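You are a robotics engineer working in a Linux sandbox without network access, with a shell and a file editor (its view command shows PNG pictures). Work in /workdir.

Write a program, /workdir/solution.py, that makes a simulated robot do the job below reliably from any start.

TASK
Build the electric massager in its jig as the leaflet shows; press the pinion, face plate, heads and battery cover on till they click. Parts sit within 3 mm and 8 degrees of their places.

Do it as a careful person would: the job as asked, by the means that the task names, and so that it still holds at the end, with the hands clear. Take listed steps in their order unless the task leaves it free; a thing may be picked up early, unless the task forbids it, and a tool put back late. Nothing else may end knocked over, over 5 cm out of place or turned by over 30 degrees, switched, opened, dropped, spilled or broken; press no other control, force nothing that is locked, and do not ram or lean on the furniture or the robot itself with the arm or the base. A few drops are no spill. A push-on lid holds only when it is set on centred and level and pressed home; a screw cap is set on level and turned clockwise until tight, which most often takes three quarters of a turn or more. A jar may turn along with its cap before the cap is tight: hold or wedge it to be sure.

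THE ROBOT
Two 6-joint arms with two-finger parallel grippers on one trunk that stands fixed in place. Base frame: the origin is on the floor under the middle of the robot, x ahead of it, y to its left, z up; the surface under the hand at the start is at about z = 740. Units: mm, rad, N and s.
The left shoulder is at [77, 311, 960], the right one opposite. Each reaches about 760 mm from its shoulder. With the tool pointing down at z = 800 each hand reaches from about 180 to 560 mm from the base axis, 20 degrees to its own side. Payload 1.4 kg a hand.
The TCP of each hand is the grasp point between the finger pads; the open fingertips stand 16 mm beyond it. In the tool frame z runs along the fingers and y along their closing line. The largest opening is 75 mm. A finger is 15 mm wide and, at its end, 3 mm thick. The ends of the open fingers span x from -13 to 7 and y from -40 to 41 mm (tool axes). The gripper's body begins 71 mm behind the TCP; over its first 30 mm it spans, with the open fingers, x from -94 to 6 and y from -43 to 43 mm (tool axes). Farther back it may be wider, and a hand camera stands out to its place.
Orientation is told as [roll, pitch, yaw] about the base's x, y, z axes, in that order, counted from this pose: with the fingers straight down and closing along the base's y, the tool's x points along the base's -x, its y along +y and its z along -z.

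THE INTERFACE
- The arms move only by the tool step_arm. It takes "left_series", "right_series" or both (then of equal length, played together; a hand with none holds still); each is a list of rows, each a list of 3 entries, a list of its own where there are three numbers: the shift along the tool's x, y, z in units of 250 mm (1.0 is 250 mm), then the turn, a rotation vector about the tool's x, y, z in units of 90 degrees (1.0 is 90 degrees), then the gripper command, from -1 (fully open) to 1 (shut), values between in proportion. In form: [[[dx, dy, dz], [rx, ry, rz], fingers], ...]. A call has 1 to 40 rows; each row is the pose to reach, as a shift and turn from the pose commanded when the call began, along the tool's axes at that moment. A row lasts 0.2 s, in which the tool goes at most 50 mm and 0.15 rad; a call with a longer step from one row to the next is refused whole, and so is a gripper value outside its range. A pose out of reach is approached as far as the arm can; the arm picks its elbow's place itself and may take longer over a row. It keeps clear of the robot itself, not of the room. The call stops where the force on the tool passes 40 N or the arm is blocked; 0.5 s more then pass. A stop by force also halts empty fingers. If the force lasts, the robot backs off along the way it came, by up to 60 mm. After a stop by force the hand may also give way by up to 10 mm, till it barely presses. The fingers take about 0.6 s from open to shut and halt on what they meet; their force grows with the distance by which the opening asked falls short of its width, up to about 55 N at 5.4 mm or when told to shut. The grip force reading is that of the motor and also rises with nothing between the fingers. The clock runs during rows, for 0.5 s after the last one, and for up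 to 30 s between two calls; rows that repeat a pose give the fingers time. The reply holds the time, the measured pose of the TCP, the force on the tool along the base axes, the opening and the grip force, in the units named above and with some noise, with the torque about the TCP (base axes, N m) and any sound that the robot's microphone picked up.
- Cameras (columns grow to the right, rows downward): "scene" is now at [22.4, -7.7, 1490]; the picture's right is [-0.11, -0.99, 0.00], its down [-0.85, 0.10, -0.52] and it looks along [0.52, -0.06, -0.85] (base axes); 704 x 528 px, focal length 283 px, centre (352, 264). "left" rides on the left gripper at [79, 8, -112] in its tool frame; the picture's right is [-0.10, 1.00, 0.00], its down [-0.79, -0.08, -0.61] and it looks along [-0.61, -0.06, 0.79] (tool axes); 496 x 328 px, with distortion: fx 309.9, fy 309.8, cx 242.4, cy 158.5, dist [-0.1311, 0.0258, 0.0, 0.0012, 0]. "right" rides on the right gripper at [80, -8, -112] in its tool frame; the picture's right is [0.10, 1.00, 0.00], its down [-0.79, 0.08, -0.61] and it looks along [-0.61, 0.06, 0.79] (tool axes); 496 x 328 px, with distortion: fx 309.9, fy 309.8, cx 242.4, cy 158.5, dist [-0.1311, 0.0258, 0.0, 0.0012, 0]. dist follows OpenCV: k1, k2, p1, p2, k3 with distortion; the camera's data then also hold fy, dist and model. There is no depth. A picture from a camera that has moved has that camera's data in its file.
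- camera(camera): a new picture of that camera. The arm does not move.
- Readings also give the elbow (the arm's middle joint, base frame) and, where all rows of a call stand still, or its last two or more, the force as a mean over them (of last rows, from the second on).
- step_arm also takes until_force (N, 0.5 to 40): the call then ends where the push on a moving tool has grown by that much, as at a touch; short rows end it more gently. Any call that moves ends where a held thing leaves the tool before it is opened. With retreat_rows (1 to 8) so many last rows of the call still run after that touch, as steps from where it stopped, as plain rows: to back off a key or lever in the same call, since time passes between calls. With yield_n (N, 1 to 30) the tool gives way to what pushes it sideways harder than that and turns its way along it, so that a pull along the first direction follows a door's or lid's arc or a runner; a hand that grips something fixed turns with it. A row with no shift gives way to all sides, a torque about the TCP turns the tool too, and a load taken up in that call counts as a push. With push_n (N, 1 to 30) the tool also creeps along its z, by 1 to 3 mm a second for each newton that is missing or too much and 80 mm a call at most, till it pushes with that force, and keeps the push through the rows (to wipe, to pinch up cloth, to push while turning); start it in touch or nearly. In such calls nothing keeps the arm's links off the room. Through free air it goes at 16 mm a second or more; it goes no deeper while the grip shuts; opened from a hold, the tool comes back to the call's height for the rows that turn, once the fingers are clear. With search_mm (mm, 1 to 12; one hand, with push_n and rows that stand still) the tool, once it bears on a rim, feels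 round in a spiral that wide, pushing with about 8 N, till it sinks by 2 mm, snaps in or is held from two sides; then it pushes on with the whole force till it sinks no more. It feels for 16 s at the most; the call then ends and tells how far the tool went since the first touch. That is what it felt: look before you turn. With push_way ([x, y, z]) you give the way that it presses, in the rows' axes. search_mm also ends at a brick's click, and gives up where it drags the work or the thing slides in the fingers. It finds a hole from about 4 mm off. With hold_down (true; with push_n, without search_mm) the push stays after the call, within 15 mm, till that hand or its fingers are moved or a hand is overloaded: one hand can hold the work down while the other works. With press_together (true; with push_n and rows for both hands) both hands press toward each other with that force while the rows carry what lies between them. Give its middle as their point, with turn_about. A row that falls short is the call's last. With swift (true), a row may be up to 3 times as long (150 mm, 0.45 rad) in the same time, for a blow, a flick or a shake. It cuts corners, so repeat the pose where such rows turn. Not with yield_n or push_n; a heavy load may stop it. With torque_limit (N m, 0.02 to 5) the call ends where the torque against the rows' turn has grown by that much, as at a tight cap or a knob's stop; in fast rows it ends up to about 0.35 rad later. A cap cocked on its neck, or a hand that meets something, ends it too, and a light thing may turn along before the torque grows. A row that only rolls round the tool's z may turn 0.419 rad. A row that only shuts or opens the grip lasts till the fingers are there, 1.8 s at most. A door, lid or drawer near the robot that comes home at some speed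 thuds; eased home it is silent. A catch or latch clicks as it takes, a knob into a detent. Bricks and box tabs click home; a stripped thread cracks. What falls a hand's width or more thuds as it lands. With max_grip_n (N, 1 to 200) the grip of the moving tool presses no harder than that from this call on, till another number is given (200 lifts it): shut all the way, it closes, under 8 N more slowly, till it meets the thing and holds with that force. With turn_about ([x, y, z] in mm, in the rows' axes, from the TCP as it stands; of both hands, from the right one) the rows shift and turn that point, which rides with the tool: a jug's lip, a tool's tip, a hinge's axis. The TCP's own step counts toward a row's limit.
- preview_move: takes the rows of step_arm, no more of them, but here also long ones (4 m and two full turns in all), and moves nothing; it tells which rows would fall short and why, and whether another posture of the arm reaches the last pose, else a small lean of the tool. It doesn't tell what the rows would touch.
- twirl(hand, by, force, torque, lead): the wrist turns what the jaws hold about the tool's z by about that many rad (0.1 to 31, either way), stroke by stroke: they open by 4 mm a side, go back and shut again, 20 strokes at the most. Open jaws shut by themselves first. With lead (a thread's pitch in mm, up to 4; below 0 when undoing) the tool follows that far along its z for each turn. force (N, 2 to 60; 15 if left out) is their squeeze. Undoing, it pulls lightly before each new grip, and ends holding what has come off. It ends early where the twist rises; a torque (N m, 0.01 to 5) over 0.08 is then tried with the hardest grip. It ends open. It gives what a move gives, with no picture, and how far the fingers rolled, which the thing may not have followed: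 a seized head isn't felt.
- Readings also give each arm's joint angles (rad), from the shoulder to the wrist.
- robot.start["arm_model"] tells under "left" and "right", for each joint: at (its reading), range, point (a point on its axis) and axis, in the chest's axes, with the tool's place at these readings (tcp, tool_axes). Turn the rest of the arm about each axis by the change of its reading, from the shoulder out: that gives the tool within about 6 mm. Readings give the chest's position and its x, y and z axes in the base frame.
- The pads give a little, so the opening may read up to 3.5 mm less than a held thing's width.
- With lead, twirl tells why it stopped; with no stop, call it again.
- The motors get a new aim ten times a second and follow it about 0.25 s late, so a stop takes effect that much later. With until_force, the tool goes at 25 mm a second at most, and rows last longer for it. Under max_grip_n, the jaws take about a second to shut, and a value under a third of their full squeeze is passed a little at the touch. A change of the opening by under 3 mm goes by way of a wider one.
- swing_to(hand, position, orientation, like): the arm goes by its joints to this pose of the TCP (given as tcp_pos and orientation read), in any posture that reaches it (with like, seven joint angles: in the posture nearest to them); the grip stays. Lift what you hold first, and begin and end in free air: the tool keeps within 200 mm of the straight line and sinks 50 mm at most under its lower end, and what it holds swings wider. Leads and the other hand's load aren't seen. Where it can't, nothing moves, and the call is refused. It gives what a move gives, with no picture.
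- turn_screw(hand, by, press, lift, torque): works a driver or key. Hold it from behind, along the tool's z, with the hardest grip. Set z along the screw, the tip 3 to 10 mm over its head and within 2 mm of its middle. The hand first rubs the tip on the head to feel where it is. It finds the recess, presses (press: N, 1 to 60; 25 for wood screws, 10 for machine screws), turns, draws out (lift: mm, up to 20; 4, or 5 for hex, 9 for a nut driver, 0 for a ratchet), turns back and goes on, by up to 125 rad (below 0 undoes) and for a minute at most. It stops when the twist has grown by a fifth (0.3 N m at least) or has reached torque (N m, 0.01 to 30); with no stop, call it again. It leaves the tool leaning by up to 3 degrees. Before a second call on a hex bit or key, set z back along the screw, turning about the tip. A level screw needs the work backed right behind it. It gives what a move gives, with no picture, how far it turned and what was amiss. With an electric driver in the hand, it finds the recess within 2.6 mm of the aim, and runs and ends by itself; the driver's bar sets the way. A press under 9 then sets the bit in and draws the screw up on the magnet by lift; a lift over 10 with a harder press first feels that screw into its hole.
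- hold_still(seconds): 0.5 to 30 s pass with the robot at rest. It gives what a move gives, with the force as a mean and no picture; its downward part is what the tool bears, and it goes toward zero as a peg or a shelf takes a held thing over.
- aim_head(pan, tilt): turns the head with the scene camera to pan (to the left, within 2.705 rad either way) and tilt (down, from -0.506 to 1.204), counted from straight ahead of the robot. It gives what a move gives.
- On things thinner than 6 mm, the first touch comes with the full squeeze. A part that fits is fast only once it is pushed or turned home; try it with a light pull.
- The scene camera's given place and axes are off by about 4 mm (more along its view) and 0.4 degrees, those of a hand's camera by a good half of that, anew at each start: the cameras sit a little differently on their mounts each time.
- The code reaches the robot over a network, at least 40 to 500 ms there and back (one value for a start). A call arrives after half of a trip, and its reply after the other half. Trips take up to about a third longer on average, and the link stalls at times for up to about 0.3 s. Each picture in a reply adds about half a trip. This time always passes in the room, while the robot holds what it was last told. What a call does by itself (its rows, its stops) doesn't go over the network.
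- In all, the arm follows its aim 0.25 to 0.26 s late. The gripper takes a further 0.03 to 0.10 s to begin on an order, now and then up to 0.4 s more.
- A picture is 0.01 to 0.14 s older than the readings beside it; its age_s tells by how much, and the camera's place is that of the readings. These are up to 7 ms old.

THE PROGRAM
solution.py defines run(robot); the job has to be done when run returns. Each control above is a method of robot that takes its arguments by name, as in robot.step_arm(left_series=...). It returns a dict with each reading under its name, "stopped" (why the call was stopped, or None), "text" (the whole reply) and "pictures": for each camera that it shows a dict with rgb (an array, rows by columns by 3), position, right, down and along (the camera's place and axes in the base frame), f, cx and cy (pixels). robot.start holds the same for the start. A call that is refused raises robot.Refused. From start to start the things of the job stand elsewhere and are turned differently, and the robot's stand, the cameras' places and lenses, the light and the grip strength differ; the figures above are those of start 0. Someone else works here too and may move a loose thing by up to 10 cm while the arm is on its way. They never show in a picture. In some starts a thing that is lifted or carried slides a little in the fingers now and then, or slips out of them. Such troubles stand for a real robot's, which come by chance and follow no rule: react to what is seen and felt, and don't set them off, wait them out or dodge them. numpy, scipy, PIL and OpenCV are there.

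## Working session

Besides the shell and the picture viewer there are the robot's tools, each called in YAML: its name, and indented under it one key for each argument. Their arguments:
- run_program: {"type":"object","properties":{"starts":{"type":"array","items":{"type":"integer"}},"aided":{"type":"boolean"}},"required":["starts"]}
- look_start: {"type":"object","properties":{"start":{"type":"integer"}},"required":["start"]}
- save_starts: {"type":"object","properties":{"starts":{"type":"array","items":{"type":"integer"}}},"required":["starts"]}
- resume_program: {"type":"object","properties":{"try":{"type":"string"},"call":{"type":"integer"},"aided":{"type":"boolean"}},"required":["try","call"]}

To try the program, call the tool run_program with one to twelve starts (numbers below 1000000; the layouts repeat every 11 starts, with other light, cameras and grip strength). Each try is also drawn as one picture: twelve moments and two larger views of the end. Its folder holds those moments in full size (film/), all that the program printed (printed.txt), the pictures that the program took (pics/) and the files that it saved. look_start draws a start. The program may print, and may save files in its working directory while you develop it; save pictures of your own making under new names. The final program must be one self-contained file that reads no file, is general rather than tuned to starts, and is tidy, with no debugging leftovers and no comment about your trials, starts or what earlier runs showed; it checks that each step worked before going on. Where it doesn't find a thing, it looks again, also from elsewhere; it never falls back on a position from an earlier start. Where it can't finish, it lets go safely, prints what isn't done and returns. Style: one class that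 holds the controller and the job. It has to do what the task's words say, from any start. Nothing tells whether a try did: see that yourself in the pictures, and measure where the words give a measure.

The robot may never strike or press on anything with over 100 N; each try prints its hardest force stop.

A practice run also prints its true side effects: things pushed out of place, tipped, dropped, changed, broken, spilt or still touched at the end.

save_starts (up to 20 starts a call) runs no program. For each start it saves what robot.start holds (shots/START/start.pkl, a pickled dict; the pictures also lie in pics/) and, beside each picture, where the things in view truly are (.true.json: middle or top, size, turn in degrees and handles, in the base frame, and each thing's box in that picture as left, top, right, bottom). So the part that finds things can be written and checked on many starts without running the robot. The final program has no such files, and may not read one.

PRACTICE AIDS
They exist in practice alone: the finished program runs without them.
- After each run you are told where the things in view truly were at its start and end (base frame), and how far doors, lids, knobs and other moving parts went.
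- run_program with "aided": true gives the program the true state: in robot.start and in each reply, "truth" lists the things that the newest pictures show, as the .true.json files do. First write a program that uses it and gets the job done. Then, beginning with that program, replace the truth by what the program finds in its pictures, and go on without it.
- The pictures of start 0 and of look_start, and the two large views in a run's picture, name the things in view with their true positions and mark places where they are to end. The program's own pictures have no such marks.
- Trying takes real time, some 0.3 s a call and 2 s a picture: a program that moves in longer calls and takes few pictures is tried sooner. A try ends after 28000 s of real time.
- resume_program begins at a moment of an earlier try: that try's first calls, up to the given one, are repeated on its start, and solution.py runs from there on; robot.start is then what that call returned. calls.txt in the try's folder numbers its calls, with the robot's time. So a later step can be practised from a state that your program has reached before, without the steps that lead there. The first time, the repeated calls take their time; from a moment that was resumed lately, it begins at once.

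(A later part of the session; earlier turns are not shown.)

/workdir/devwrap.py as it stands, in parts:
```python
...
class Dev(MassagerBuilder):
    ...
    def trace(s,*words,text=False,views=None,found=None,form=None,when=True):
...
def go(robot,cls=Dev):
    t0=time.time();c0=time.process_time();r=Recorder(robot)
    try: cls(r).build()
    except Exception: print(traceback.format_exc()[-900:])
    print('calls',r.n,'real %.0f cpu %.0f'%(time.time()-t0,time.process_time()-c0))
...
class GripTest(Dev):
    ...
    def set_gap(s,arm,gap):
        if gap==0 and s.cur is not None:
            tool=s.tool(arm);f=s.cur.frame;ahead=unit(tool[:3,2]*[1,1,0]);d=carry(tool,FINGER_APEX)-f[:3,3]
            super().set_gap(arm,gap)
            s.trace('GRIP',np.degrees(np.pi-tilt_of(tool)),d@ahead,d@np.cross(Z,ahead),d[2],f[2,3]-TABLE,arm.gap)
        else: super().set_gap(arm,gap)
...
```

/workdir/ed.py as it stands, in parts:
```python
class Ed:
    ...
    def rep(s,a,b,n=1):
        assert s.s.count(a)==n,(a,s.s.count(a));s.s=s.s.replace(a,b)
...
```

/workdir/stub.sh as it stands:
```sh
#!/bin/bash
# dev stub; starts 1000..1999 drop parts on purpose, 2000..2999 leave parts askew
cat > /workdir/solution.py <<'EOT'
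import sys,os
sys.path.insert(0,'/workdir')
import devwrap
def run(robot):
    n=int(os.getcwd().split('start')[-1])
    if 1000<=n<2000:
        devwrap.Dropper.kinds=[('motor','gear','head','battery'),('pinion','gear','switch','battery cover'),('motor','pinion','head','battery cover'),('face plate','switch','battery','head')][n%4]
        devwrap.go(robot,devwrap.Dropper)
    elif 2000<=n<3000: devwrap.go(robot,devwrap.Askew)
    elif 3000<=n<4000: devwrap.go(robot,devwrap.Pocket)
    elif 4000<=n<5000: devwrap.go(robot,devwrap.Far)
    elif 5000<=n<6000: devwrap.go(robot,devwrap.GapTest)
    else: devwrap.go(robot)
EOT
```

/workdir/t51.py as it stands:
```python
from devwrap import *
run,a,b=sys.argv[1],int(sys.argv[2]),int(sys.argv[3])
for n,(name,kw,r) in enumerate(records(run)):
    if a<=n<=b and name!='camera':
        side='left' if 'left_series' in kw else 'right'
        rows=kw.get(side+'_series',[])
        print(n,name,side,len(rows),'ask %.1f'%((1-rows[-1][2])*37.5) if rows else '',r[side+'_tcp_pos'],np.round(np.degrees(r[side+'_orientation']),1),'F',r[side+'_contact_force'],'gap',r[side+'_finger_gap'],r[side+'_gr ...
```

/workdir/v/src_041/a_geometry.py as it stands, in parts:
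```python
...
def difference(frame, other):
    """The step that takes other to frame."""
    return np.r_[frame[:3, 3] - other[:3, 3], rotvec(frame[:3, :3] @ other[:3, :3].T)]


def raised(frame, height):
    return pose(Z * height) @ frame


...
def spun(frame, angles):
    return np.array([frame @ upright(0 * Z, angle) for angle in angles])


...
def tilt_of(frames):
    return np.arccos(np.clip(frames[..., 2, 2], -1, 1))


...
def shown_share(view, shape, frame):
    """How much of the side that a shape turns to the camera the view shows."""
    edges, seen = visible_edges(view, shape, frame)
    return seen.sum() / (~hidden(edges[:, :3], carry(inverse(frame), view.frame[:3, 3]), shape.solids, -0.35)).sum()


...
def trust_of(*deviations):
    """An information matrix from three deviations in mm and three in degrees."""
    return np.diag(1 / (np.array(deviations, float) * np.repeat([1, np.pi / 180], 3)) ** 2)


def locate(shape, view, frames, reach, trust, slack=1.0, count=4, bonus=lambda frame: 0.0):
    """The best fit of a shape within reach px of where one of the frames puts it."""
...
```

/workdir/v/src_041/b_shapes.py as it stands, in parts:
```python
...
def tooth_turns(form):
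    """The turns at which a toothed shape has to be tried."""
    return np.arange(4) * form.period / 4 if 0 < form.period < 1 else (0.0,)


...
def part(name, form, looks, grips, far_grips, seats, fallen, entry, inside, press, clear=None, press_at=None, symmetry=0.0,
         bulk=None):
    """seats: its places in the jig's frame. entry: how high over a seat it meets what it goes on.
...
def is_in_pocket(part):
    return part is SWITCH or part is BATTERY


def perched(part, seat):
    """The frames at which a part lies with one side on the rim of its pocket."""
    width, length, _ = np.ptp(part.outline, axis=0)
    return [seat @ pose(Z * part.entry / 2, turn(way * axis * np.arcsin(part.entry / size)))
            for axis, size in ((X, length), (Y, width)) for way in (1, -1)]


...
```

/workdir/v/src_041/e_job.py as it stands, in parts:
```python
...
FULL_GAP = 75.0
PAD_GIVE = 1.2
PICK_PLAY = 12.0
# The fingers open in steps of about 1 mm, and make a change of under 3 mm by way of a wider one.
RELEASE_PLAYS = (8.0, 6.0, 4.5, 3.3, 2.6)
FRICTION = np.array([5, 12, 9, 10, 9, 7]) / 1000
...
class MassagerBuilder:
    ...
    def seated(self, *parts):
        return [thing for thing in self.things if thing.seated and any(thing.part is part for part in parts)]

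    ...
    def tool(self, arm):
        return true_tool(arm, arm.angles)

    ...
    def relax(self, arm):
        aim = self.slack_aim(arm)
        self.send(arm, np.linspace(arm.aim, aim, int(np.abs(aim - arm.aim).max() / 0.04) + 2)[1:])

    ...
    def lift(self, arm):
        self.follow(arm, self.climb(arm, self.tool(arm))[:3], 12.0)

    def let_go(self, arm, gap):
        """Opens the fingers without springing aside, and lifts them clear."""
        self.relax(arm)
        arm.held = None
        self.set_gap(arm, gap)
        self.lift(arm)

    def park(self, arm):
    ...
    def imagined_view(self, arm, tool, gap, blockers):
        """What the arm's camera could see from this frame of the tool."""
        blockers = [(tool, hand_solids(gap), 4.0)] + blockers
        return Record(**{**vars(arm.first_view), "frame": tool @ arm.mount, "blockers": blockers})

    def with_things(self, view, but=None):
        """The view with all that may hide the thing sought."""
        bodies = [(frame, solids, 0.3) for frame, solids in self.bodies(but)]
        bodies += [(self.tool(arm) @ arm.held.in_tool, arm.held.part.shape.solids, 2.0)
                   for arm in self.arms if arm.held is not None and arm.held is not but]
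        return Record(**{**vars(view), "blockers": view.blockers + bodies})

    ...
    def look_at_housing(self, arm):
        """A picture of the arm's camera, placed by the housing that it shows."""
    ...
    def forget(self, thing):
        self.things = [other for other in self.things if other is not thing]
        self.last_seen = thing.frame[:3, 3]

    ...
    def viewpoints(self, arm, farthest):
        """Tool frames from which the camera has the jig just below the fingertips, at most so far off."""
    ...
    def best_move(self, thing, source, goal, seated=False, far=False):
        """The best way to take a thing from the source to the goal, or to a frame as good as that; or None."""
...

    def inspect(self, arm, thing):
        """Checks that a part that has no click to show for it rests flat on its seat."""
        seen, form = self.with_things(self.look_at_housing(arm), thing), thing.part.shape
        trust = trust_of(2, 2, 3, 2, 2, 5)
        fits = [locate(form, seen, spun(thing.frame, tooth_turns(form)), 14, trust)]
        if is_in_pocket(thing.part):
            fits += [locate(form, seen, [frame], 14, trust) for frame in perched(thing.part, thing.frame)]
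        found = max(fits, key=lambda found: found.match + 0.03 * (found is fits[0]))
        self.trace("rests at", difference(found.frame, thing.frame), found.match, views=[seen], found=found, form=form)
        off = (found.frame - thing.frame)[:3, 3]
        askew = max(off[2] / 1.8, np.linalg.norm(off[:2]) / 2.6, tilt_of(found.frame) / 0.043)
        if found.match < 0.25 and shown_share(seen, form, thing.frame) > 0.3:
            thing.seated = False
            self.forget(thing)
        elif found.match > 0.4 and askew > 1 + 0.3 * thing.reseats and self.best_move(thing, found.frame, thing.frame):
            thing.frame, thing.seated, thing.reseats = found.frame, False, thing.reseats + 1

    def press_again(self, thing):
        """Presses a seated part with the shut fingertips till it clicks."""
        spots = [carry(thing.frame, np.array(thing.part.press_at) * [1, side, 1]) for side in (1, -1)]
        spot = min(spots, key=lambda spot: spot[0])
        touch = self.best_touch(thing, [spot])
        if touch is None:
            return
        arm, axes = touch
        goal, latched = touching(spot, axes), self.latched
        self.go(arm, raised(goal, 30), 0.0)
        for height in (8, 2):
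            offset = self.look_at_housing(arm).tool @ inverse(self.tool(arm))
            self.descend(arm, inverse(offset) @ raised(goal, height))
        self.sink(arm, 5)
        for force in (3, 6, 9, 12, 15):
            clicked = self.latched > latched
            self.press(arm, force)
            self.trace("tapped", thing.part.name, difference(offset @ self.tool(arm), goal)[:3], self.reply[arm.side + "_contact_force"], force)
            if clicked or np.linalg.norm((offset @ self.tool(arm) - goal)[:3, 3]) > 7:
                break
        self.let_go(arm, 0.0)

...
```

```bash
cd /workdir && cp -r src v/src_041b && python3 - <<'E'
from ed import Ed
with Ed('e_job.py') as e:
    e.rep('''# The fingers open in steps of about 1 mm, and make a change of under 3 mm by way of a wider one.
RELEASE_PLAYS = (8.0, 6.0, 4.5, 3.3, 2.6)''','''# The fingers would make a change of under 3 mm by way of a wider one.
RELEASE_PLAYS = (8.0, 6.0, 4.5, 3.4)''')
    e.rep('''        """Opens the fingers without springing aside, and lifts them clear."""
        self.relax(arm)
        arm.held = None
        self.set_gap(arm, gap)
        self.lift(arm)
''','''        """Opens the fingers without springing aside, further if they have caught on something wider, and lifts them clear."""
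        self.relax(arm)
        arm.held = None
        self.set_gap(arm, gap)
        if 0 < gap < arm.gap - 1.5:
            self.trace("CAUGHT", gap, arm.gap)
            self.set_gap(arm, min(FULL_GAP, arm.gap + PAD_GIVE + RELEASE_PLAYS[-1]))
        self.lift(arm)
''')
    s=e.s if hasattr(e,'s') else None
import re
p='src/e_job.py';s=open(p).read()
a=s.index('    def inspect(self');b=s.index('    def press_again')
s=s[:a]+'''    def fit_on_seat(self, arm, thing):
        """Fits a seated part in a new picture. Gives the fit, and in it whether the part is missing."""
        seen, form = self.with_things(self.look_at_housing(arm), thing), thing.part.shape
        trust = trust_of(2, 2, 3, 2, 2, 5)
        fits = [locate(form, seen, spun(thing.frame, tooth_turns(form)), 14, trust)]
        if is_in_pocket(thing.part):
            fits += [locate(form, seen, [frame], 14, trust) for frame in perched(thing.part, thing.frame)]
        found = max(fits, key=lambda found: found.match + 0.03 * (found is fits[0]))
        self.trace("rests at", difference(found.frame, thing.frame), found.match, views=[seen], found=found, form=form)
        found.missing = found.match < 0.25 and shown_share(seen, form, thing.frame) > 0.3
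        return found

    def step_back(self, arm, thing):
        """Takes the camera to the viewpoint that shows most of a seated part."""
        def worth(tool):
            seen = self.with_things(self.imagined_view(arm, tool, FULL_GAP, []), thing)
            return shown_share(seen, thing.part.shape, thing.frame) / np.linalg.norm((seen.frame - thing.frame)[:3, 3])

        self.go(arm, max(self.viewpoints(arm, 400), key=worth, default=raised(self.tool(arm), 30)), FULL_GAP)

    def inspect(self, arm, thing):
        """Checks that a part that has no click to show for it rests flat on its seat."""
        found = self.fit_on_seat(arm, thing)
        if found.missing:
            self.step_back(arm, thing)
            found = self.fit_on_seat(arm, thing)
        off = (found.frame - thing.frame)[:3, 3]
        askew = max(off[2] / 1.8, np.linalg.norm(off[:2]) / 2.6, tilt_of(found.frame) / 0.043)
        if found.missing:
            thing.seated = False
            self.forget(thing)
        elif found.match > 0.4 and askew > 1 + 0.3 * thing.reseats and self.best_move(thing, found.frame, thing.frame):
            thing.frame, thing.seated, thing.reseats = found.frame, False, thing.reseats + 1

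'''+s[b:]
open(p,'w').write(s)
E
cat >> devwrap.py <<'E'
class Blind(Dev):
    """the first look at each seated part counts as missing it"""
    def fit_on_seat(s,arm,thing):
        f=super().fit_on_seat(arm,thing)
        if not getattr(thing,'blinded',False) and (thing.part is not GEAR or len(s.seated(GEAR)) in (1,4)):
            thing.blinded=f.missing=True;s.trace('BLIND',thing.part.name)
        return f
E
sed -i 's/    else: devwrap.go(robot)/    elif 6000<=n<7000: devwrap.go(robot,devwrap.Blind)\n    else: devwrap.go(robot)/' stub.sh && ./stub.sh; diff <(cat v/src_041b/e_job.py) src/e_job.py | head -40; python3 -c "print([(n,n%11) for n in (6008,6019,6002,6005)])"; cat core.py
```

```text
10,11c10,11
< # The fingers open in steps of about 1 mm, and make a change of under 3 mm by way of a wider one.
< RELEASE_PLAYS = (8.0, 6.0, 4.5, 3.3, 2.6)
---
> # The fingers would make a change of under 3 mm by way of a wider one.
> RELEASE_PLAYS = (8.0, 6.0, 4.5, 3.4)
250c250
<         """Opens the fingers without springing aside, and lifts them clear."""
---
>         """Opens the fingers without springing aside, further if they have caught on something wider, and lifts them clear."""
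253a254,256
>         if 0 < gap < arm.gap - 1.5:
>             self.trace("CAUGHT", gap, arm.gap)
>             self.set_gap(arm, min(FULL_GAP, arm.gap + PAD_GIVE + RELEASE_PLAYS[-1]))
958,959c961,962
<     def inspect(self, arm, thing):
<         """Checks that a part that has no click to show for it rests flat on its seat."""
---
>     def fit_on_seat(self, arm, thing):
>         """Fits a seated part in a new picture. Gives the fit, and in it whether the part is missing."""
966a970,986
>         found.missing = found.match < 0.25 and shown_share(seen, form, thing.frame) > 0.3
>         return found
> 
>     def step_back(self, arm, thing):
>         """Takes the camera to the viewpoint that shows most of a seated part."""
>         def worth(tool):
>             seen = self.with_things(self.imagined_view(arm, tool, FULL_GAP, []), thing)
>             return shown_share(seen, thing.part.shape, thing.frame) / np.linalg.norm((seen.frame - thing.frame)[:3, 3])
> 
>         self.go(arm, max(self.viewpoints(arm, 400), key=worth, default=raised(self.tool(arm), 30)), FULL_GAP)
> 
>     def inspect(self, arm, thing):
>         """Checks that a part that has no click to show for it rests flat on its seat."""
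>         found = self.fit_on_seat(arm, thing)
>         if found.missing:
>             self.step_back(arm, thing)
>             found = self.fit_on_seat(arm, thing)
969c989
<         if found.match < 0.25 and shown_share(seen, form, thing.frame) > 0.3:
[(6008, 2), (6019, 2), (6002, 7), (6005, 10)]
import glob
for f in sorted(glob.glob('/workdir/src/*.py')): exec(compile(open(f).read(),f,'exec'))
np.set_printoptions(precision=2,suppress=True,linewidth=190)
```

run_program:
  starts: [6008,6019,6002,6005]

```text
start 6008: the program ran to its end; ended at 925 s after 436 calls; force stops 0; side effects: none; picture: runs/043_start6008/film.png
truly, at the start (base frame, mm): small motor middle [524.0, 222.0, 760.0], turned -76.0 degrees; nylon gear middle [736.0, 376.0, 753.0], turned 104.0 degrees; nylon gear middle [587.0, 309.0, 753.0], turned 170.0 degrees; nylon gear middle [385.0, 62.0, 753.0], turned -16.0 degrees; nylon gear middle [441.0, 270.0, 753.0], turned -8.0 degrees; battery pack middle [509.0, -53.0, 749.0], turned -65.0 degrees; brass pinion middle [699.0, 185.0, 746.0], turned -21.0 degrees; face plate middle [650.0, -95.0, 749.0], turned 134.0 degrees; massage head middle [382.0, -15.0, 752.0], turned -8.0 degrees; massage head middle [546.0, -152.0, 752.0], turned 136.0 degrees; massage head middle [479.0, -120.0, 752.0], turned 33.0 degrees; massage head middle [464.0, 4.0, 752.0], turned 166.0 degrees; battery cover middle [496.0, -286.0, 751.0], turned 23.0 degrees; massager housing middle [590.0, 86.0, 775.0], turned -90.0 degrees
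truly, at the end (base frame, mm): battery pack middle [591.0, 48.0, 787.0], turned -90.0 degrees; switch module middle [591.0, 24.0, 787.0], turned 90.0 degrees; face plate middle [590.0, 114.0, 806.0], turned 0.0 degrees; massage head middle [608.0, 96.0, 818.0], turned 23.0 degrees; massage head middle [572.0, 132.0, 818.0], turned 116.0 degrees; massage head middle [572.0, 96.0, 819.0], turned -21.0 degrees; massage head middle [608.0, 132.0, 818.0], turned 167.0 degrees; battery cover middle [590.0, 37.0, 789.0], turned 91.0 degrees
The massager is built.
calls 436 real 1415 cpu 68

start 6019: the program ran to its end; ended at 1038 s after 440 calls; force stops 0; side effects: none; picture: runs/043_start6019/film.png
truly, at the start (base frame, mm): small motor middle [524.0, 222.0, 760.0], turned -76.0 degrees; nylon gear middle [736.0, 376.0, 753.0], turned 104.0 degrees; nylon gear middle [587.0, 309.0, 753.0], turned 170.0 degrees; nylon gear middle [385.0, 62.0, 753.0], turned -16.0 degrees; nylon gear middle [441.0, 270.0, 753.0], turned -8.0 degrees; battery pack middle [509.0, -53.0, 749.0], turned -65.0 degrees; brass pinion middle [699.0, 185.0, 746.0], turned -21.0 degrees; face plate middle [650.0, -95.0, 749.0], turned 134.0 degrees; massage head middle [382.0, -15.0, 752.0], turned -8.0 degrees; massage head middle [546.0, -152.0, 752.0], turned 136.0 degrees; massage head middle [479.0, -120.0, 752.0], turned 33.0 degrees; massage head middle [464.0, 4.0, 752.0], turned 166.0 degrees; battery cover middle [496.0, -286.0, 751.0], turned 23.0 degrees; massager housing middle [590.0, 86.0, 775.0], turned -90.0 degrees
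truly, at the end (base frame, mm): battery pack middle [590.0, 47.0, 787.0], turned -90.0 degrees; switch module middle [591.0, 24.0, 787.0], turned 90.0 degrees; face plate middle [590.0, 113.0, 806.0], turned -90.0 degrees; massage head middle [608.0, 96.0, 818.0], turned 33.0 degrees; massage head middle [572.0, 95.0, 818.0], turned 149.0 degrees; massage head middle [572.0, 131.0, 818.0], turned 35.0 degrees; massage head middle [608.0, 131.0, 818.0], turned -126.0 degrees; battery cover middle [590.0, 36.0, 789.0], turned 90.0 degrees
The massager is built.
calls 440 real 1558 cpu 69

start 6002: the program ran to its end; ended at 696 s after 312 calls; force stops 0; side effects: none; picture: runs/043_start6002/film.png
truly, at the start (base frame, mm): small motor middle [381.0, 58.0, 760.0], turned -34.0 degrees; nylon gear middle [598.0, 112.0, 753.0], turned 113.0 degrees; nylon gear middle [474.0, 88.0, 753.0], turned -77.0 degrees; nylon gear middle [476.0, 305.0, 753.0], turned 115.0 degrees; nylon gear middle [410.0, 116.0, 753.0], turned -48.0 degrees; battery pack middle [406.0, -38.0, 749.0], turned 118.0 degrees; switch module middle [503.0, 1.0, 749.0], turned -116.0 degrees; brass pinion middle [595.0, -2.0, 746.0], turned -50.0 degrees; face plate middle [422.0, -191.0, 749.0], turned 88.0 degrees; massage head middle [563.0, -239.0, 752.0], turned -51.0 degrees; massage head middle [527.0, -532.0, 752.0], turned -117.0 degrees; massage head middle [589.0, -339.0, 752.0], turned 64.0 degrees; massage head middle [523.0, -375.0, 752.0], turned -10.0 degrees; battery cover middle [371.0, -494.0, 751.0], turned -96.0 degrees; massager housing middle [540.0, -114.0, 775.0], turned -90.0 degrees
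truly, at the end (base frame, mm): nylon gear middle [523.0, -67.0, 800.0], turned 73.0 degrees; nylon gear middle [559.0, -104.0, 800.0], turned -87.0 degrees; nylon gear middle [523.0, -103.0, 800.0], turned 36.0 degrees; nylon gear middle [559.0, -68.0, 800.0], turned -58.0 degrees; brass pinion middle [541.0, -86.0, 793.0], turned -61.0 degrees; face plate middle [541.0, -86.0, 806.0], turned 180.0 degrees; massage head middle [559.0, -68.0, 818.0], turned -51.0 degrees; massage head middle [523.0, -103.0, 818.0], turned 3.0 degrees; massage head middle [559.0, -104.0, 818.0], turned 45.0 degrees; massage head middle [523.0, -67.0, 818.0], turned 49.0 degrees; battery cover middle [540.0, -163.0, 789.0], turned 90.0 degrees
The massager is built.
calls 312 real 1069 cpu 50

start 6005: the program ran to its end; ended at 722 s after 332 calls; force stops 0; side effects: none; picture: runs/043_start6005/film.png
truly, at the start (base frame, mm): small motor middle [303.0, 247.0, 760.0], turned 115.0 degrees; nylon gear middle [584.0, 251.0, 753.0], turned -109.0 degrees; nylon gear middle [675.0, 473.0, 753.0], turned 14.0 degrees; nylon gear middle [334.0, 313.0, 753.0], turned -177.0 degrees; nylon gear middle [523.0, 301.0, 753.0], turned -131.0 degrees; battery pack middle [583.0, 141.0, 749.0], turned 178.0 degrees; switch module middle [404.0, 394.0, 749.0], turned -150.0 degrees; brass pinion middle [579.0, 350.0, 746.0], turned -142.0 degrees; face plate middle [497.0, -78.0, 749.0], turned -175.0 degrees; massage head middle [375.0, 188.0, 752.0], turned -137.0 degrees; massage head middle [396.0, -48.0, 752.0], turned -164.0 degrees; massage head middle [428.0, 205.0, 752.0], turned 114.0 degrees; massage head middle [404.0, -241.0, 752.0], turned -167.0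 degrees; battery cover middle [474.0, -220.0, 751.0], turned 13.0 degrees; massager housing middle [490.0, 86.0, 775.0], turned -90.0 degrees
truly, at the end (base frame, mm): battery pack middle [490.0, 48.0, 787.0], turned -90.0 degrees; switch module middle [490.0, 25.0, 787.0], turned -90.0 degrees; face plate middle [490.0, 114.0, 806.0], turned -180.0 degrees; massage head middle [508.0, 96.0, 819.0], turned 163.0 degrees; massage head middle [508.0, 132.0, 818.0], turned -114.0 degrees; massage head middle [472.0, 132.0, 819.0], turned 24.0 degrees; massage head middle [472.0, 96.0, 818.0], turned -108.0 degrees; battery cover middle [490.0, 37.0, 789.0], turned 90.0 degrees; massager housing middle [490.0, 86.0, 775.0], turned -90.0 degrees
The massager is built.
calls 332 real 1161 cpu 53
```

```bash
cd /workdir; for r in runs/043_*; do echo $r; grep -E "BLIND|CAUGHT|pop|SETBACK|release 3.4" -A0 $r/trace.txt | grep -v "^--" | grep -vE BLIND | cut -c1-110; grep -A2 BLIND $r/trace.txt | grep -E "BLIND|rests at" | cut -d' ' -f3- | tr '\n' '|' | sed 's/BLIND/\n/g' | cut -c1-120; echo; done
```

```text
runs/043_start6002
 64 t169 release 3.4 
217 t487 release 3.4 
271 t600 release 3.4 
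t174 
 motor |t178 rests at [0.39 -0.16 -0.51 -0.03 1.2 0.00] 0.54 |
 gear |rests at [0.48 0.01 0.03 -0.40 -0.54 16.8] 0.74 |
 gear |rests at [0.64 -0.83 -0.36 0.33 -0.06 0.93] 0.85 |
 switch |rests at [0.64 -0.44 0.27 -0.25 0.26 0.03] 0.69 |
 battery |rests at [0.28 -0.35 0.82 0.96 -0.48 -0.10] 0.74 |

runs/043_start6005
 59 t158 release 3.4 
265 t579 release 3.4 
t162 
 motor |t168 rests at [-0.17 -0.15 0.39 -0.71 -0.16 -0.03] 0.49 |
 gear |rests at [0.71 -0.66 -0.65 -0.50 -0.05 0.78] 0.71 |
 gear |rests at [0.46 -0.23 0.10 -0.08 0.06 0.50] 0.67 |
 switch |rests at [0.76 0.15 0.35 0.72 -0.35 0.84] 0.72 |
 battery |rests at [0.05 0.31 0.43 0.47 -0.09 0.59] 0.74 |

runs/043_start6008
 64 t154 release 3.4 
261 t543 release 3.4 
266 t552 SETBACK the head isn't where it was 
363 t762 release 3.4 
365 t765 CAUGHT 19.2 24.7 
374 t783 SETBACK the battery is out of reach for this grasp 
407 t861 release 3.4 
432 t914 release 3.4 
t159 
 motor |t164 rests at [0.50 -0.40 -0.27 0.60 0.79 0.00] 0.50 |
 gear |rests at [0.39 -0.36 0.03 -0.25 -0.08 16.1] 0.81 |
 gear |rests at [0.57 -0.72 -0.39 0.05 -0.44 0.74] 0.74 |
 switch |rests at [-0.00 0.27 0.54 -0.21 -0.06 -0.08] 0.79 |
 battery |rests at [0.25 -0.13 1.1 -0.29 -0.57 0.14] 0.88 |

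runs/043_start6019
 65 t188 release 3.4 
 83 t223 SETBACK the hand doesn't get to the pinion 
265 t621 release 3.4 
286 t667 release 3.4 
369 t859 release 3.4 
436 t1026 release 3.4 
t194 
 motor |t199 rests at [-0.15 0.29 0.00 -0.34 -0.66 -0.00] 0.43 |
 gear |rests at [0.41 -0.26 -0.09 -0.13 -0.13 0.51] 0.84 |
 gear |rests at [0.45 -0.71 -0.33 0.01 -0.15 0.35] 0.75 |
 switch |rests at [0.37 0.48 0.26 0.21 -0.37 0.06] 0.73 |
 battery |rests at [0.19 0.28 1.0 -0.20 -0.66 0.17] 0.80 |
```

```bash
cd /workdir && sed -i 's/if 0 < gap < arm.gap - 1.5:/if 0 < gap < arm.gap - 1:/' src/e_job.py && python3 t51.py runs/043_start6008 364 367 | cut -c1-170 && python3 build.py && cp -r src v/src_044 && cp solution.py v/final_044.py && wc solution.py && grep -cE "trace|open\(|pickle|truth" solution.py; python3 -m pyflakes solution.py 2>&1 | head; python3 -c "
import solution" && sed -n '/def let_go/,/def park/p' solution.py; awk 'length>130' solution.py | head
```

```text
364 step_arm left 2 ask 0.0 [587.2, 27.6, 795.4] [  1.2 -38.2  -0.7] F [0.1, 0.3, 0.9] gap 14.6 58.2 None None
365 step_arm left 2 ask 19.2 [586.6, 28.4, 794.7] [  1.3 -38.1  -0.7] F [-0.1, -0.2, -0.3] gap 24.7 55.8 None None
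366 step_arm left 2 ask 29.3 [586.6, 28.6, 794.7] [  1.3 -38.1  -0.7] F [1.1, -0.5, 0.6] gap 29.6 0.1 None None
367 step_arm left 10 ask 29.3 [585.3, 29.3, 828.6] [  1.5 -37.7  -0.9] F [0.0, 0.8, -1.0] gap 29.6 0.1 None None
2272 lines; longest 130
  2271  14674 118860 solution.py
0
python3.13: No module named pyflakes
    def let_go(self, arm, gap):
        """Opens the fingers without springing aside, further if they have caught on something wider, and lifts them clear."""
        self.relax(arm)
        arm.held = None
        self.set_gap(arm, gap)
        if 0 < gap < arm.gap - 1:
            self.set_gap(arm, min(FULL_GAP, arm.gap + PAD_GIVE + RELEASE_PLAYS[-1]))
        self.lift(arm)

    def park(self, arm):
```

run_program:
  starts: [155,158,159,160,161,162,163,164,165,166,168,222]

```text
start 155: the program ran to its end; ended at 770 s after 363 calls; force stops 0; side effects: none; picture: runs/044_start155/film.png
truly, at the start (base frame, mm): small motor middle [406.0, -184.0, 760.0], turned 175.0 degrees; nylon gear middle [456.0, -37.0, 753.0], turned -66.0 degrees; nylon gear middle [701.0, 357.0, 753.0], turned -75.0 degrees; nylon gear middle [560.0, -174.0, 753.0], turned -28.0 degrees; nylon gear middle [554.0, 330.0, 753.0], turned -123.0 degrees; battery pack middle [619.0, 259.0, 749.0], turned 28.0 degrees; switch module middle [455.0, 57.0, 749.0], turned 99.0 degrees; brass pinion middle [648.0, -20.0, 746.0], turned -29.0 degrees; face plate middle [687.0, -244.0, 749.0], turned 80.0 degrees; massage head middle [435.0, -111.0, 752.0], turned -164.0 degrees; massage head middle [398.0, 38.0, 752.0], turned 78.0 degrees; massage head middle [499.0, -127.0, 752.0], turned -148.0 degrees; massage head middle [469.0, -239.0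, 752.0], turned -167.0 degrees; battery cover middle [503.0, -360.0, 751.0], turned -51.0 degrees; massager housing middle [540.0, -14.0, 775.0], turned -90.0 degrees
truly, at the end (base frame, mm): battery pack middle [540.0, -52.0, 787.0], turned 89.0 degrees; switch module middle [540.0, -75.0, 787.0], turned 89.0 degrees; face plate middle [540.0, 13.0, 806.0], turned 90.0 degrees; massage head middle [558.0, 31.0, 818.0], turned -174.0 degrees; massage head middle [558.0, -5.0, 818.0], turned 68.0 degrees; massage head middle [522.0, 31.0, 818.0], turned 103.0 degrees; massage head middle [522.0, -4.0, 818.0], turned -48.0 degrees; battery cover middle [540.0, -64.0, 789.0], turned 90.0 degrees
The massager is built.

start 158: the program ran to its end; ended at 780 s after 348 calls; force stops 0; side effects: none; picture: runs/044_start158/film.png
truly, at the start (base frame, mm): small motor middle [661.0, 34.0, 760.0], turned 110.0 degrees; nylon gear middle [526.0, -151.0, 753.0], turned 8.0 degrees; nylon gear middle [539.0, 29.0, 753.0], turned 129.0 degrees; nylon gear middle [301.0, -253.0, 753.0], turned 154.0 degrees; nylon gear middle [451.0, 124.0, 753.0], turned -122.0 degrees; battery pack middle [353.0, -26.0, 749.0], turned -113.0 degrees; switch module middle [678.0, -50.0, 749.0], turned -155.0 degrees; brass pinion middle [354.0, -242.0, 746.0], turned -124.0 degrees; face plate middle [520.0, -546.0, 749.0], turned 175.0 degrees; massage head middle [440.0, -162.0, 752.0], turned -147.0 degrees; massage head middle [383.0, -194.0, 752.0], turned -61.0 degrees; massage head middle [584.0, -346.0, 752.0], turned -75.0 degrees; massage head middle [360.0, -631.0, 752.0], turned -20.0 degrees; battery cover middle [546.0, -659.0, 751.0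], turned 122.0 degrees; massager housing middle [440.0, -314.0, 775.0], turned -90.0 degrees; scrap tray middle [410.0, 635.0, 760.0], turned -90.0 degrees
truly, at the end (base frame, mm): small motor middle [441.0, -285.0, 776.0], turned -176.0 degrees; nylon gear middle [423.0, -302.0, 800.0], turned 49.0 degrees; nylon gear middle [423.0, -266.0, 800.0], turned -133.0 degrees; switch module middle [440.0, -373.0, 787.0], turned -91.0 degrees; face plate middle [440.0, -285.0, 806.0], turned 179.0 degrees; massage head middle [458.0, -303.0, 818.0], turned 93.0 degrees; massage head middle [423.0, -266.0, 819.0], turned -172.0 degrees; massage head middle [459.0, -267.0, 819.0], turned -66.0 degrees; massage head middle [423.0, -302.0, 818.0], turned 129.0 degrees; battery cover middle [440.0, -362.0, 789.0], turned -90.0 degrees; massager housing middle [440.0, -313.0, 775.0], turned -90.0 degrees; scrap tray middle [410.0, 635.0, 760.0], turned -90.0 degrees
The massager is built.

start 159: the program ran to its end; ended at 746 s after 318 calls; force stops 0; side effects: none; picture: runs/044_start159/film.png
truly, at the start (base frame, mm): small motor middle [339.0, 237.0, 760.0], turned 174.0 degrees; nylon gear middle [582.0, 188.0, 753.0], turned -72.0 degrees; nylon gear middle [403.0, 51.0, 753.0], turned 41.0 degrees; nylon gear middle [562.0, 114.0, 753.0], turned 101.0 degrees; nylon gear middle [635.0, 249.0, 753.0], turned -180.0 degrees; battery pack middle [410.0, 196.0, 749.0], turned -165.0 degrees; brass pinion middle [529.0, 293.0, 746.0], turned -64.0 degrees; face plate middle [381.0, -118.0, 749.0], turned 149.0 degrees; massage head middle [428.0, -398.0, 752.0], turned 8.0 degrees; massage head middle [580.0, -362.0, 752.0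], turned -9.0 degrees; massage head middle [463.0, -295.0, 752.0], turned 98.0 degrees; massage head middle [462.0, 60.0, 752.0], turned -50.0 degrees; battery cover middle [394.0, -273.0, 751.0], turned -102.0 degrees; massager housing middle [540.0, -64.0, 775.0], turned -90.0 degrees
truly, at the end (base frame, mm): switch module middle [540.0, -126.0, 787.0], turned -90.0 degrees; face plate middle [540.0, -37.0, 806.0], turned 90.0 degrees; massage head middle [522.0, -55.0, 818.0], turned 79.0 degrees; massage head middle [522.0, -19.0, 818.0], turned -18.0 degrees; massage head middle [558.0, -55.0, 818.0], turned 79.0 degrees; massage head middle [558.0, -19.0, 818.0], turned -59.0 degrees; battery cover middle [540.0, -114.0, 789.0], turned -91.0 degrees
The massager is built.

start 160: the program ran to its end; ended at 714 s after 320 calls; force stops 0; side effects: none; picture: runs/044_start160/film.png
truly, at the start (base frame, mm): small motor middle [570.0, 105.0, 760.0], turned -58.0 degrees; nylon gear middle [673.0, 39.0, 753.0], turned 91.0 degrees; nylon gear middle [593.0, 249.0, 753.0], turned 11.0 degrees; nylon gear middle [505.0, 370.0, 753.0], turned -166.0 degrees; nylon gear middle [431.0, 111.0, 753.0], turned -163.0 degrees; battery pack middle [635.0, -26.0, 749.0], turned -60.0 degrees; switch module middle [460.0, 180.0, 749.0], turned -151.0 degrees; brass pinion middle [672.0, 178.0, 746.0], turned 81.0 degrees; face plate middle [362.0, -289.0, 749.0], turned 102.0 degrees; massage head middle [461.0, 13.0, 752.0], turned 169.0 degrees; massage head middle [442.0, -87.0, 752.0], turned 102.0 degrees; massage head middle [647.0, -110.0, 752.0], turned 104.0 degrees; massage head middle [549.0, -227.0, 752.0], turned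 -70.0 degrees; battery cover middle [380.0, -398.0, 751.0], turned -156.0 degrees; massager housing middle [540.0, -64.0, 775.0], turned -90.0 degrees
truly, at the end (base frame, mm): nylon gear middle [523.0, -53.0, 800.0], turned 81.0 degrees; nylon gear middle [523.0, -17.0, 800.0], turned 1.0 degrees; nylon gear middle [559.0, -54.0, 800.0], turned -136.0 degrees; battery pack middle [540.0, -101.0, 787.0], turned 90.0 degrees; face plate middle [541.0, -35.0, 806.0], turned -180.0 degrees; massage head middle [559.0, -54.0, 819.0], turned 119.0 degrees; massage head middle [559.0, -17.0, 818.0], turned 142.0 degrees; massage head middle [523.0, -53.0, 818.0], turned 131.0 degrees; massage head middle [523.0, -17.0, 818.0], turned -30.0 degrees; battery cover middle [540.0, -112.0, 789.0], turned -90.0 degrees
The massager is built.

start 161: the program ran to its end; ended at 808 s after 329 calls; force stops 0; side effects: none; picture: runs/044_start161/film.png
truly, at the start (base frame, mm): small motor middle [381.0, 58.0, 760.0], turned -34.0 degrees; nylon gear middle [598.0, 112.0, 753.0], turned 113.0 degrees; nylon gear middle [474.0, 88.0, 753.0], turned -77.0 degrees; nylon gear middle [476.0, 305.0, 753.0], turned 115.0 degrees; nylon gear middle [410.0, 116.0, 753.0], turned -48.0 degrees; battery pack middle [406.0, -38.0, 749.0], turned 118.0 degrees; switch module middle [503.0, 1.0, 749.0], turned -116.0 degrees; brass pinion middle [595.0, -2.0, 746.0], turned -50.0 degrees; face plate middle [422.0, -191.0, 749.0], turned 88.0 degrees; massage head middle [563.0, -239.0, 752.0], turned -51.0 degrees; massage head middle [527.0, -532.0, 752.0], turned -117.0 degrees; massage head middle [589.0, -339.0, 752.0], turned 64.0 degrees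; massage head middle [523.0, -375.0, 752.0], turned -10.0 degrees; battery cover middle [371.0, -494.0, 751.0], turned -96.0 degrees
truly, at the end (base frame, mm): nylon gear middle [522.0, -67.0, 800.0], turned 123.0 degrees; nylon gear middle [558.0, -103.0, 800.0], turned -86.0 degrees; nylon gear middle [522.0, -103.0, 800.0], turned 124.0 degrees; nylon gear middle [558.0, -67.0, 800.0], turned -17.0 degrees; brass pinion middle [541.0, -85.0, 793.0], turned -53.0 degrees; face plate middle [540.0, -85.0, 806.0], turned 180.0 degrees; massage head middle [558.0, -67.0, 818.0], turned -19.0 degrees; massage head middle [522.0, -103.0, 818.0], turned -86.0 degrees; massage head middle [522.0, -67.0, 818.0], turned 54.0 degrees; massage head middle [558.0, -103.0, 818.0], turned 31.0 degrees; battery cover middle [540.0, -162.0, 789.0], turned 90.0 degrees
The massager is built.

start 162: the program ran to its end; ended at 765 s after 353 calls; force stops 0; side effects: none; picture: runs/044_start162/film.png
truly, at the start (base frame, mm): small motor middle [339.0, 141.0, 760.0], turned 173.0 degrees; nylon gear middle [367.0, 283.0, 753.0], turned 111.0 degrees; nylon gear middle [459.0, 206.0, 753.0], turned -37.0 degrees; nylon gear middle [454.0, 116.0, 753.0], turned -1.0 degrees; nylon gear middle [652.0, 97.0, 753.0], turned 83.0 degrees; battery pack middle [621.0, 326.0, 749.0], turned -87.0 degrees; switch module middle [540.0, 232.0, 749.0], turned 44.0 degrees; brass pinion middle [453.0, -60.0, 746.0], turned 170.0 degrees; face plate middle [601.0, -199.0, 749.0], turned -102.0 degrees; massage head middle [672.0, -72.0, 752.0], turned 72.0 degrees; massage head middle [408.0, -307.0, 752.0], turned -95.0 degrees; massage head middle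 [632.0, -3.0, 752.0], turned -174.0 degrees; massage head middle [393.0, 136.0, 752.0], turned -121.0 degrees; battery cover middle [384.0, -140.0, 751.0], turned -135.0 degrees; massager housing middle [540.0, 36.0, 775.0], turned -90.0 degrees
truly, at the end (base frame, mm): battery pack middle [540.0, -1.0, 787.0], turned -91.0 degrees; face plate middle [541.0, 65.0, 806.0], turned -91.0 degrees; massage head middle [559.0, 47.0, 818.0], turned 112.0 degrees; massage head middle [523.0, 47.0, 818.0], turned -16.0 degrees; massage head middle [523.0, 83.0, 818.0], turned 145.0 degrees; massage head middle [559.0, 83.0, 818.0], turned -132.0 degrees; battery cover middle [540.0, -12.0, 789.0], turned -90.0 degrees
The massager is built.

start 163: the program ran to its end; ended at 687 s after 314 calls; force stops 0; side effects: none; picture: runs/044_start163/film.png
truly, at the start (base frame, mm): small motor middle [483.0, 294.0, 760.0], turned 92.0 degrees; nylon gear middle [557.0, 368.0, 753.0], turned 163.0 degrees; nylon gear middle [295.0, 185.0, 753.0], turned -8.0 degrees; nylon gear middle [434.0, 351.0, 753.0], turned 157.0 degrees; nylon gear middle [352.0, 270.0, 753.0], turned 120.0 degrees; battery pack middle [287.0, 116.0, 749.0], turned -1.0 degrees; switch module middle [302.0, 428.0, 749.0], turned -28.0 degrees; brass pinion middle [408.0, 198.0, 746.0], turned -176.0 degrees; face plate middle [551.0, -83.0, 749.0], turned 174.0 degrees; massage head middle [360.0, 124.0, 752.0], turned 118.0 degrees; massage head middle [324.0, 42.0, 752.0], turned -30.0 degrees; massage head middle [572.0, 148.0, 752.0], turned 173.0 degrees; massage head middle [562.0, -183.0, 752.0], turned 162.0 degrees; battery cover middle [569.0, -296.0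, 751.0], turned -75.0 degrees; massager housing middle [490.0, 86.0, 775.0], turned -90.0 degrees
truly, at the end (base frame, mm): battery pack middle [490.0, 50.0, 787.0], turned 89.0 degrees; switch module middle [490.0, 26.0, 787.0], turned -90.0 degrees; face plate middle [491.0, 115.0, 806.0], turned -91.0 degrees; massage head middle [509.0, 97.0, 818.0], turned 28.0 degrees; massage head middle [509.0, 133.0, 818.0], turned -31.0 degrees; massage head middle [473.0, 133.0, 818.0], turned 143.0 degrees; massage head middle [473.0, 98.0, 818.0], turned 152.0 degrees; battery cover middle [490.0, 38.0, 789.0], turned 89.0 degrees; massager housing middle [490.0, 87.0, 775.0], turned -91.0 degrees
The massager is built.

start 164: the program ran to its end; ended at 757 s after 339 calls; force stops 0; side effects: none; picture: runs/044_start164/film.png
truly, at the start (base frame, mm): small motor middle [303.0, 247.0, 760.0], turned 115.0 degrees; nylon gear middle [584.0, 251.0, 753.0], turned -109.0 degrees; nylon gear middle [675.0, 473.0, 753.0], turned 14.0 degrees; nylon gear middle [334.0, 313.0, 753.0], turned -177.0 degrees; nylon gear middle [523.0, 301.0, 753.0], turned -131.0 degrees; battery pack middle [583.0, 141.0, 749.0], turned 178.0 degrees; switch module middle [404.0, 394.0, 749.0], turned -150.0 degrees; brass pinion middle [579.0, 350.0, 746.0], turned -142.0 degrees; face plate middle [497.0, -78.0, 749.0], turned -175.0 degrees; massage head middle [375.0, 188.0, 752.0], turned -137.0 degrees; massage head middle [396.0, -48.0, 752.0], turned -164.0 degrees; massage head middle [428.0, 205.0, 752.0], turned 114.0 degrees; massage head middle [404.0, -241.0, 752.0], turned -167.0 degrees; battery cover middle [474.0, -220.0, 751.0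], turned 13.0 degrees; massager housing middle [490.0, 86.0, 775.0], turned -90.0 degrees
truly, at the end (base frame, mm): battery pack middle [489.0, 49.0, 787.0], turned -91.0 degrees; switch module middle [490.0, 26.0, 787.0], turned -91.0 degrees; face plate middle [491.0, 115.0, 806.0], turned 179.0 degrees; massage head middle [509.0, 97.0, 818.0], turned -128.0 degrees; massage head middle [509.0, 133.0, 818.0], turned -114.0 degrees; massage head middle [473.0, 134.0, 818.0], turned 24.0 degrees; massage head middle [473.0, 98.0, 818.0], turned -158.0 degrees; battery cover middle [490.0, 38.0, 789.0], turned 90.0 degrees; massager housing middle [490.0, 87.0, 775.0], turned -91.0 degrees
The massager is built.

start 165: the program ran to its end; ended at 1628 s after 772 calls; force stops 0; side effects: none; picture: runs/044_start165/film.png
truly, at the start (base frame, mm): small motor middle [628.0, 167.0, 760.0], turned -177.0 degrees; nylon gear middle [495.0, 313.0, 753.0], turned 103.0 degrees; nylon gear middle [556.0, 179.0, 753.0], turned 162.0 degrees; nylon gear middle [383.0, 51.0, 753.0], turned 90.0 degrees; nylon gear middle [503.0, 389.0, 753.0], turned -75.0 degrees; battery pack middle [462.0, 242.0, 749.0], turned 163.0 degrees; switch module middle [430.0, 409.0, 749.0], turned 44.0 degrees; face plate middle [581.0, -172.0, 749.0], turned -36.0 degrees; massage head middle [546.0, -290.0, 752.0], turned 109.0 degrees; massage head middle [330.0, -326.0, 752.0], turned 51.0 degrees; massage head middle [354.0, -263.0, 752.0], turned 100.0 degrees; massage head middle [602.0, -304.0, 752.0], turned -68.0 degrees; battery cover middle [413.0, -169.0, 751.0], turned -2.0 degrees; massager housing middle [540.0, -14.0, 775.0], turned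 -90.0 degrees
truly, at the end (base frame, mm): battery pack middle [540.0, -51.0, 787.0], turned -89.0 degrees; face plate middle [540.0, 15.0, 806.0], turned 2.0 degrees; massage head middle [557.0, 33.0, 818.0], turned -133.0 degrees; massage head middle [557.0, -3.0, 818.0], turned 128.0 degrees; massage head middle [521.0, 33.0, 818.0], turned 161.0 degrees; massage head middle [522.0, -4.0, 818.0], turned -79.0 degrees; battery cover middle [540.0, -62.0, 789.0], turned 90.0 degrees
The massager is built.

start 166: the program ran to its end; ended at 721 s after 332 calls; force stops 0; side effects: none; picture: runs/044_start166/film.png
truly, at the start (base frame, mm): small motor middle [406.0, -184.0, 760.0], turned 175.0 degrees; nylon gear middle [456.0, -37.0, 753.0], turned -66.0 degrees; nylon gear middle [701.0, 357.0, 753.0], turned -75.0 degrees; nylon gear middle [560.0, -174.0, 753.0], turned -28.0 degrees; nylon gear middle [554.0, 330.0, 753.0], turned -123.0 degrees; battery pack middle [619.0, 259.0, 749.0], turned 28.0 degrees; switch module middle [455.0, 57.0, 749.0], turned 99.0 degrees; brass pinion middle [648.0, -20.0, 746.0], turned -29.0 degrees; face plate middle [687.0, -244.0, 749.0], turned 80.0 degrees; massage head middle [435.0, -111.0, 752.0], turned -164.0 degrees; massage head middle [398.0, 38.0, 752.0], turned 78.0 degrees; massage head middle [499.0, -127.0, 752.0], turned -148.0 degrees; massage head middle [469.0, -239.0, 752.0], turned -167.0 degrees; battery cover middle [503.0, -360.0, 751.0], turned -51.0 degrees; massager housing middle [540.0, -14.0, 775.0], turned -90.0 degrees
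truly, at the end (base frame, mm): battery pack middle [540.0, -52.0, 787.0], turned 89.0 degrees; switch module middle [539.0, -74.0, 787.0], turned 90.0 degrees; face plate middle [540.0, 14.0, 806.0], turned 90.0 degrees; massage head middle [558.0, 32.0, 818.0], turned -175.0 degrees; massage head middle [558.0, -4.0, 818.0], turned 80.0 degrees; massage head middle [522.0, 32.0, 818.0], turned 102.0 degrees; massage head middle [522.0, -4.0, 818.0], turned -167.0 degrees; battery cover middle [540.0, -63.0, 789.0], turned 89.0 degrees
The massager is built.

start 168: the program ran to its end; ended at 813 s after 368 calls; force stops 0; side effects: none; picture: runs/044_start168/film.png
truly, at the start (base frame, mm): small motor middle [393.0, 194.0, 760.0], turned -154.0 degrees; nylon gear middle [637.0, 159.0, 753.0], turned -103.0 degrees; nylon gear middle [626.0, 246.0, 753.0], turned 131.0 degrees; nylon gear middle [476.0, 73.0, 753.0], turned 165.0 degrees; nylon gear middle [469.0, 14.0, 753.0], turned 57.0 degrees; battery pack middle [449.0, 195.0, 749.0], turned 27.0 degrees; switch module middle [703.0, 248.0, 749.0], turned -164.0 degrees; brass pinion middle [653.0, 412.0, 746.0], turned 161.0 degrees; face plate middle [770.0, -197.0, 749.0], turned 94.0 degrees; massage head middle [475.0, -51.0, 752.0], turned 20.0 degrees; massage head middle [395.0, -30.0, 752.0], turned 123.0 degrees; massage head middle [553.0, -319.0, 752.0], turned -111.0 degrees; massage head middle [499.0, -106.0, 752.0], turned 72.0 degrees; battery cover middle [473.0, -313.0, 751.0], turned -63.0 degrees
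truly, at the end (base frame, mm): battery pack middle [591.0, -52.0, 787.0], turned 90.0 degrees; switch module middle [591.0, -75.0, 787.0], turned 90.0 degrees; face plate middle [590.0, 14.0, 806.0], turned 90.0 degrees; massage head middle [608.0, 32.0, 818.0], turned 26.0 degrees; massage head middle [572.0, 31.0, 818.0], turned -177.0 degrees; massage head middle [572.0, -5.0, 818.0], turned -130.0 degrees; massage head middle [608.0, -4.0, 818.0], turned 56.0 degrees; battery cover middle [590.0, -63.0, 789.0], turned -89.0 degrees
The massager is built.

start 222: the program ran to its end; ended at 973 s after 390 calls; force stops 0; side effects: none; picture: runs/044_start222/film.png
truly, at the start (base frame, mm): small motor middle [524.0, 222.0, 760.0], turned -76.0 degrees; nylon gear middle [736.0, 376.0, 753.0], turned 104.0 degrees; nylon gear middle [587.0, 309.0, 753.0], turned 170.0 degrees; nylon gear middle [385.0, 62.0, 753.0], turned -16.0 degrees; nylon gear middle [441.0, 270.0, 753.0], turned -8.0 degrees; battery pack middle [509.0, -53.0, 749.0], turned -65.0 degrees; brass pinion middle [699.0, 185.0, 746.0], turned -21.0 degrees; face plate middle [650.0, -95.0, 749.0], turned 134.0 degrees; massage head middle [382.0, -15.0, 752.0], turned -8.0 degrees; massage head middle [546.0, -152.0, 752.0], turned 136.0 degrees; massage head middle [479.0, -120.0, 752.0], turned 33.0 degrees; massage head middle [464.0, 4.0, 752.0], turned 166.0 degrees; battery cover middle [496.0, -286.0, 751.0], turned 23.0 degrees; massager housing middle [590.0, 86.0, 775.0], turned -90.0 degrees
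truly, at the end (base frame, mm): battery pack middle [590.0, 47.0, 787.0], turned -90.0 degrees; switch module middle [590.0, 25.0, 787.0], turned 90.0 degrees; face plate middle [590.0, 113.0, 806.0], turned 0.0 degrees; massage head middle [572.0, 131.0, 818.0], turned -77.0 degrees; massage head middle [572.0, 95.0, 818.0], turned 157.0 degrees; massage head middle [608.0, 95.0, 818.0], turned 94.0 degrees; massage head middle [608.0, 132.0, 818.0], turned 157.0 degrees; battery cover middle [590.0, 36.0, 789.0], turned 90.0 degrees
The massager is built.
```

```bash
cd /workdir; sed -n 1,60p tpics.py; ls runs/044_start165 runs/044_start165/film; ls runs/044_start165/pics | grep -c png; ls runs/044_start165/pics | head -4; awk '{print $4}' runs/044_start165/calls.txt | sort | uniq -c; grep -v -E "step_arm|camera" runs/044_start165/calls.txt | head
```

```text
"""replays calibration + search of a built run from its pictures: python3 tpics.py RUN START LASTPIC"""
import sys,json,glob,os,pickle
from devwrap import *
def load(path):
    p=json.load(open(path[:-4]+'.json'));p['rgb']=cv2.imread(path)[...,::-1].copy();return p
class Mock:
    Refused=RuntimeError
    def __init__(s,run,start,last):
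        s.start=pickle.load(open(f'shots/{start}/start.pkl','rb'));s.n=0
        s.files=[f for f in sorted(glob.glob(run+'/pics/*.png')) if 0<int(os.path.basename(f)[:3])<=last]
    def camera(s,camera):
        f=s.files.pop(0);assert camera in f,(camera,f);s.n=int(os.path.basename(f)[:3]);s.cur=f
        return {'pictures':{camera:load(f)}}
class B(Dev):
    out='/tmp'
    def trace(s,*w,when=True,**k):
        if when and w[0] not in('HEARD','SWINGING'): print(s.robot.n,*map(fmt,w))
    def go(s,arm,goal,gap):
        arm.gap=gap;o=s.other(arm);outward=np.sign(o.base[1])
        o.angles=angles_to_read(o,pose(o.base + [215, 150 * outward, -50], leaning(0.3 * outward, 0.2)))
    def park(s,arm): pass
    def look(s,arm):
        view=make_view(s.robot.camera(camera=arm.side)['pictures'][arm.side])
        arm.angles=view.angles=angles_for(arm,view.frame@inverse(arm.given_mount));view.arm,view.gap=arm,arm.gap
        s.place_view(view,s.tool(arm));return view
def setup(run,start,last):
    b=B(Mock(run,start,last));b.find_jig()
    for a in b.arms: b.calibrate(a)
    return b
def views(b):
    while b.robot.files:
        arm=b.arms['right' in b.robot.files[0]];b.go(arm,None,75.0);yield b.look(arm)
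runs/044_start165:
calls.txt
film
film.png
pics
printed.txt
solution.py

runs/044_start165/film:
00_0s.png
01_57s.png
02_109s.png
03_180s.png
04_255s.png
05_396s.png
06_553s.png
07_814s.png
08_951s.png
09_1175s.png
10_1382s.png
11_1628s.png
225
000_left.json
000_left.png
000_right.json
000_right.png
    222 camera
    548 step_arm
      2 swing_to
2 2.9 s swing_to
5 10.3 s swing_to
```

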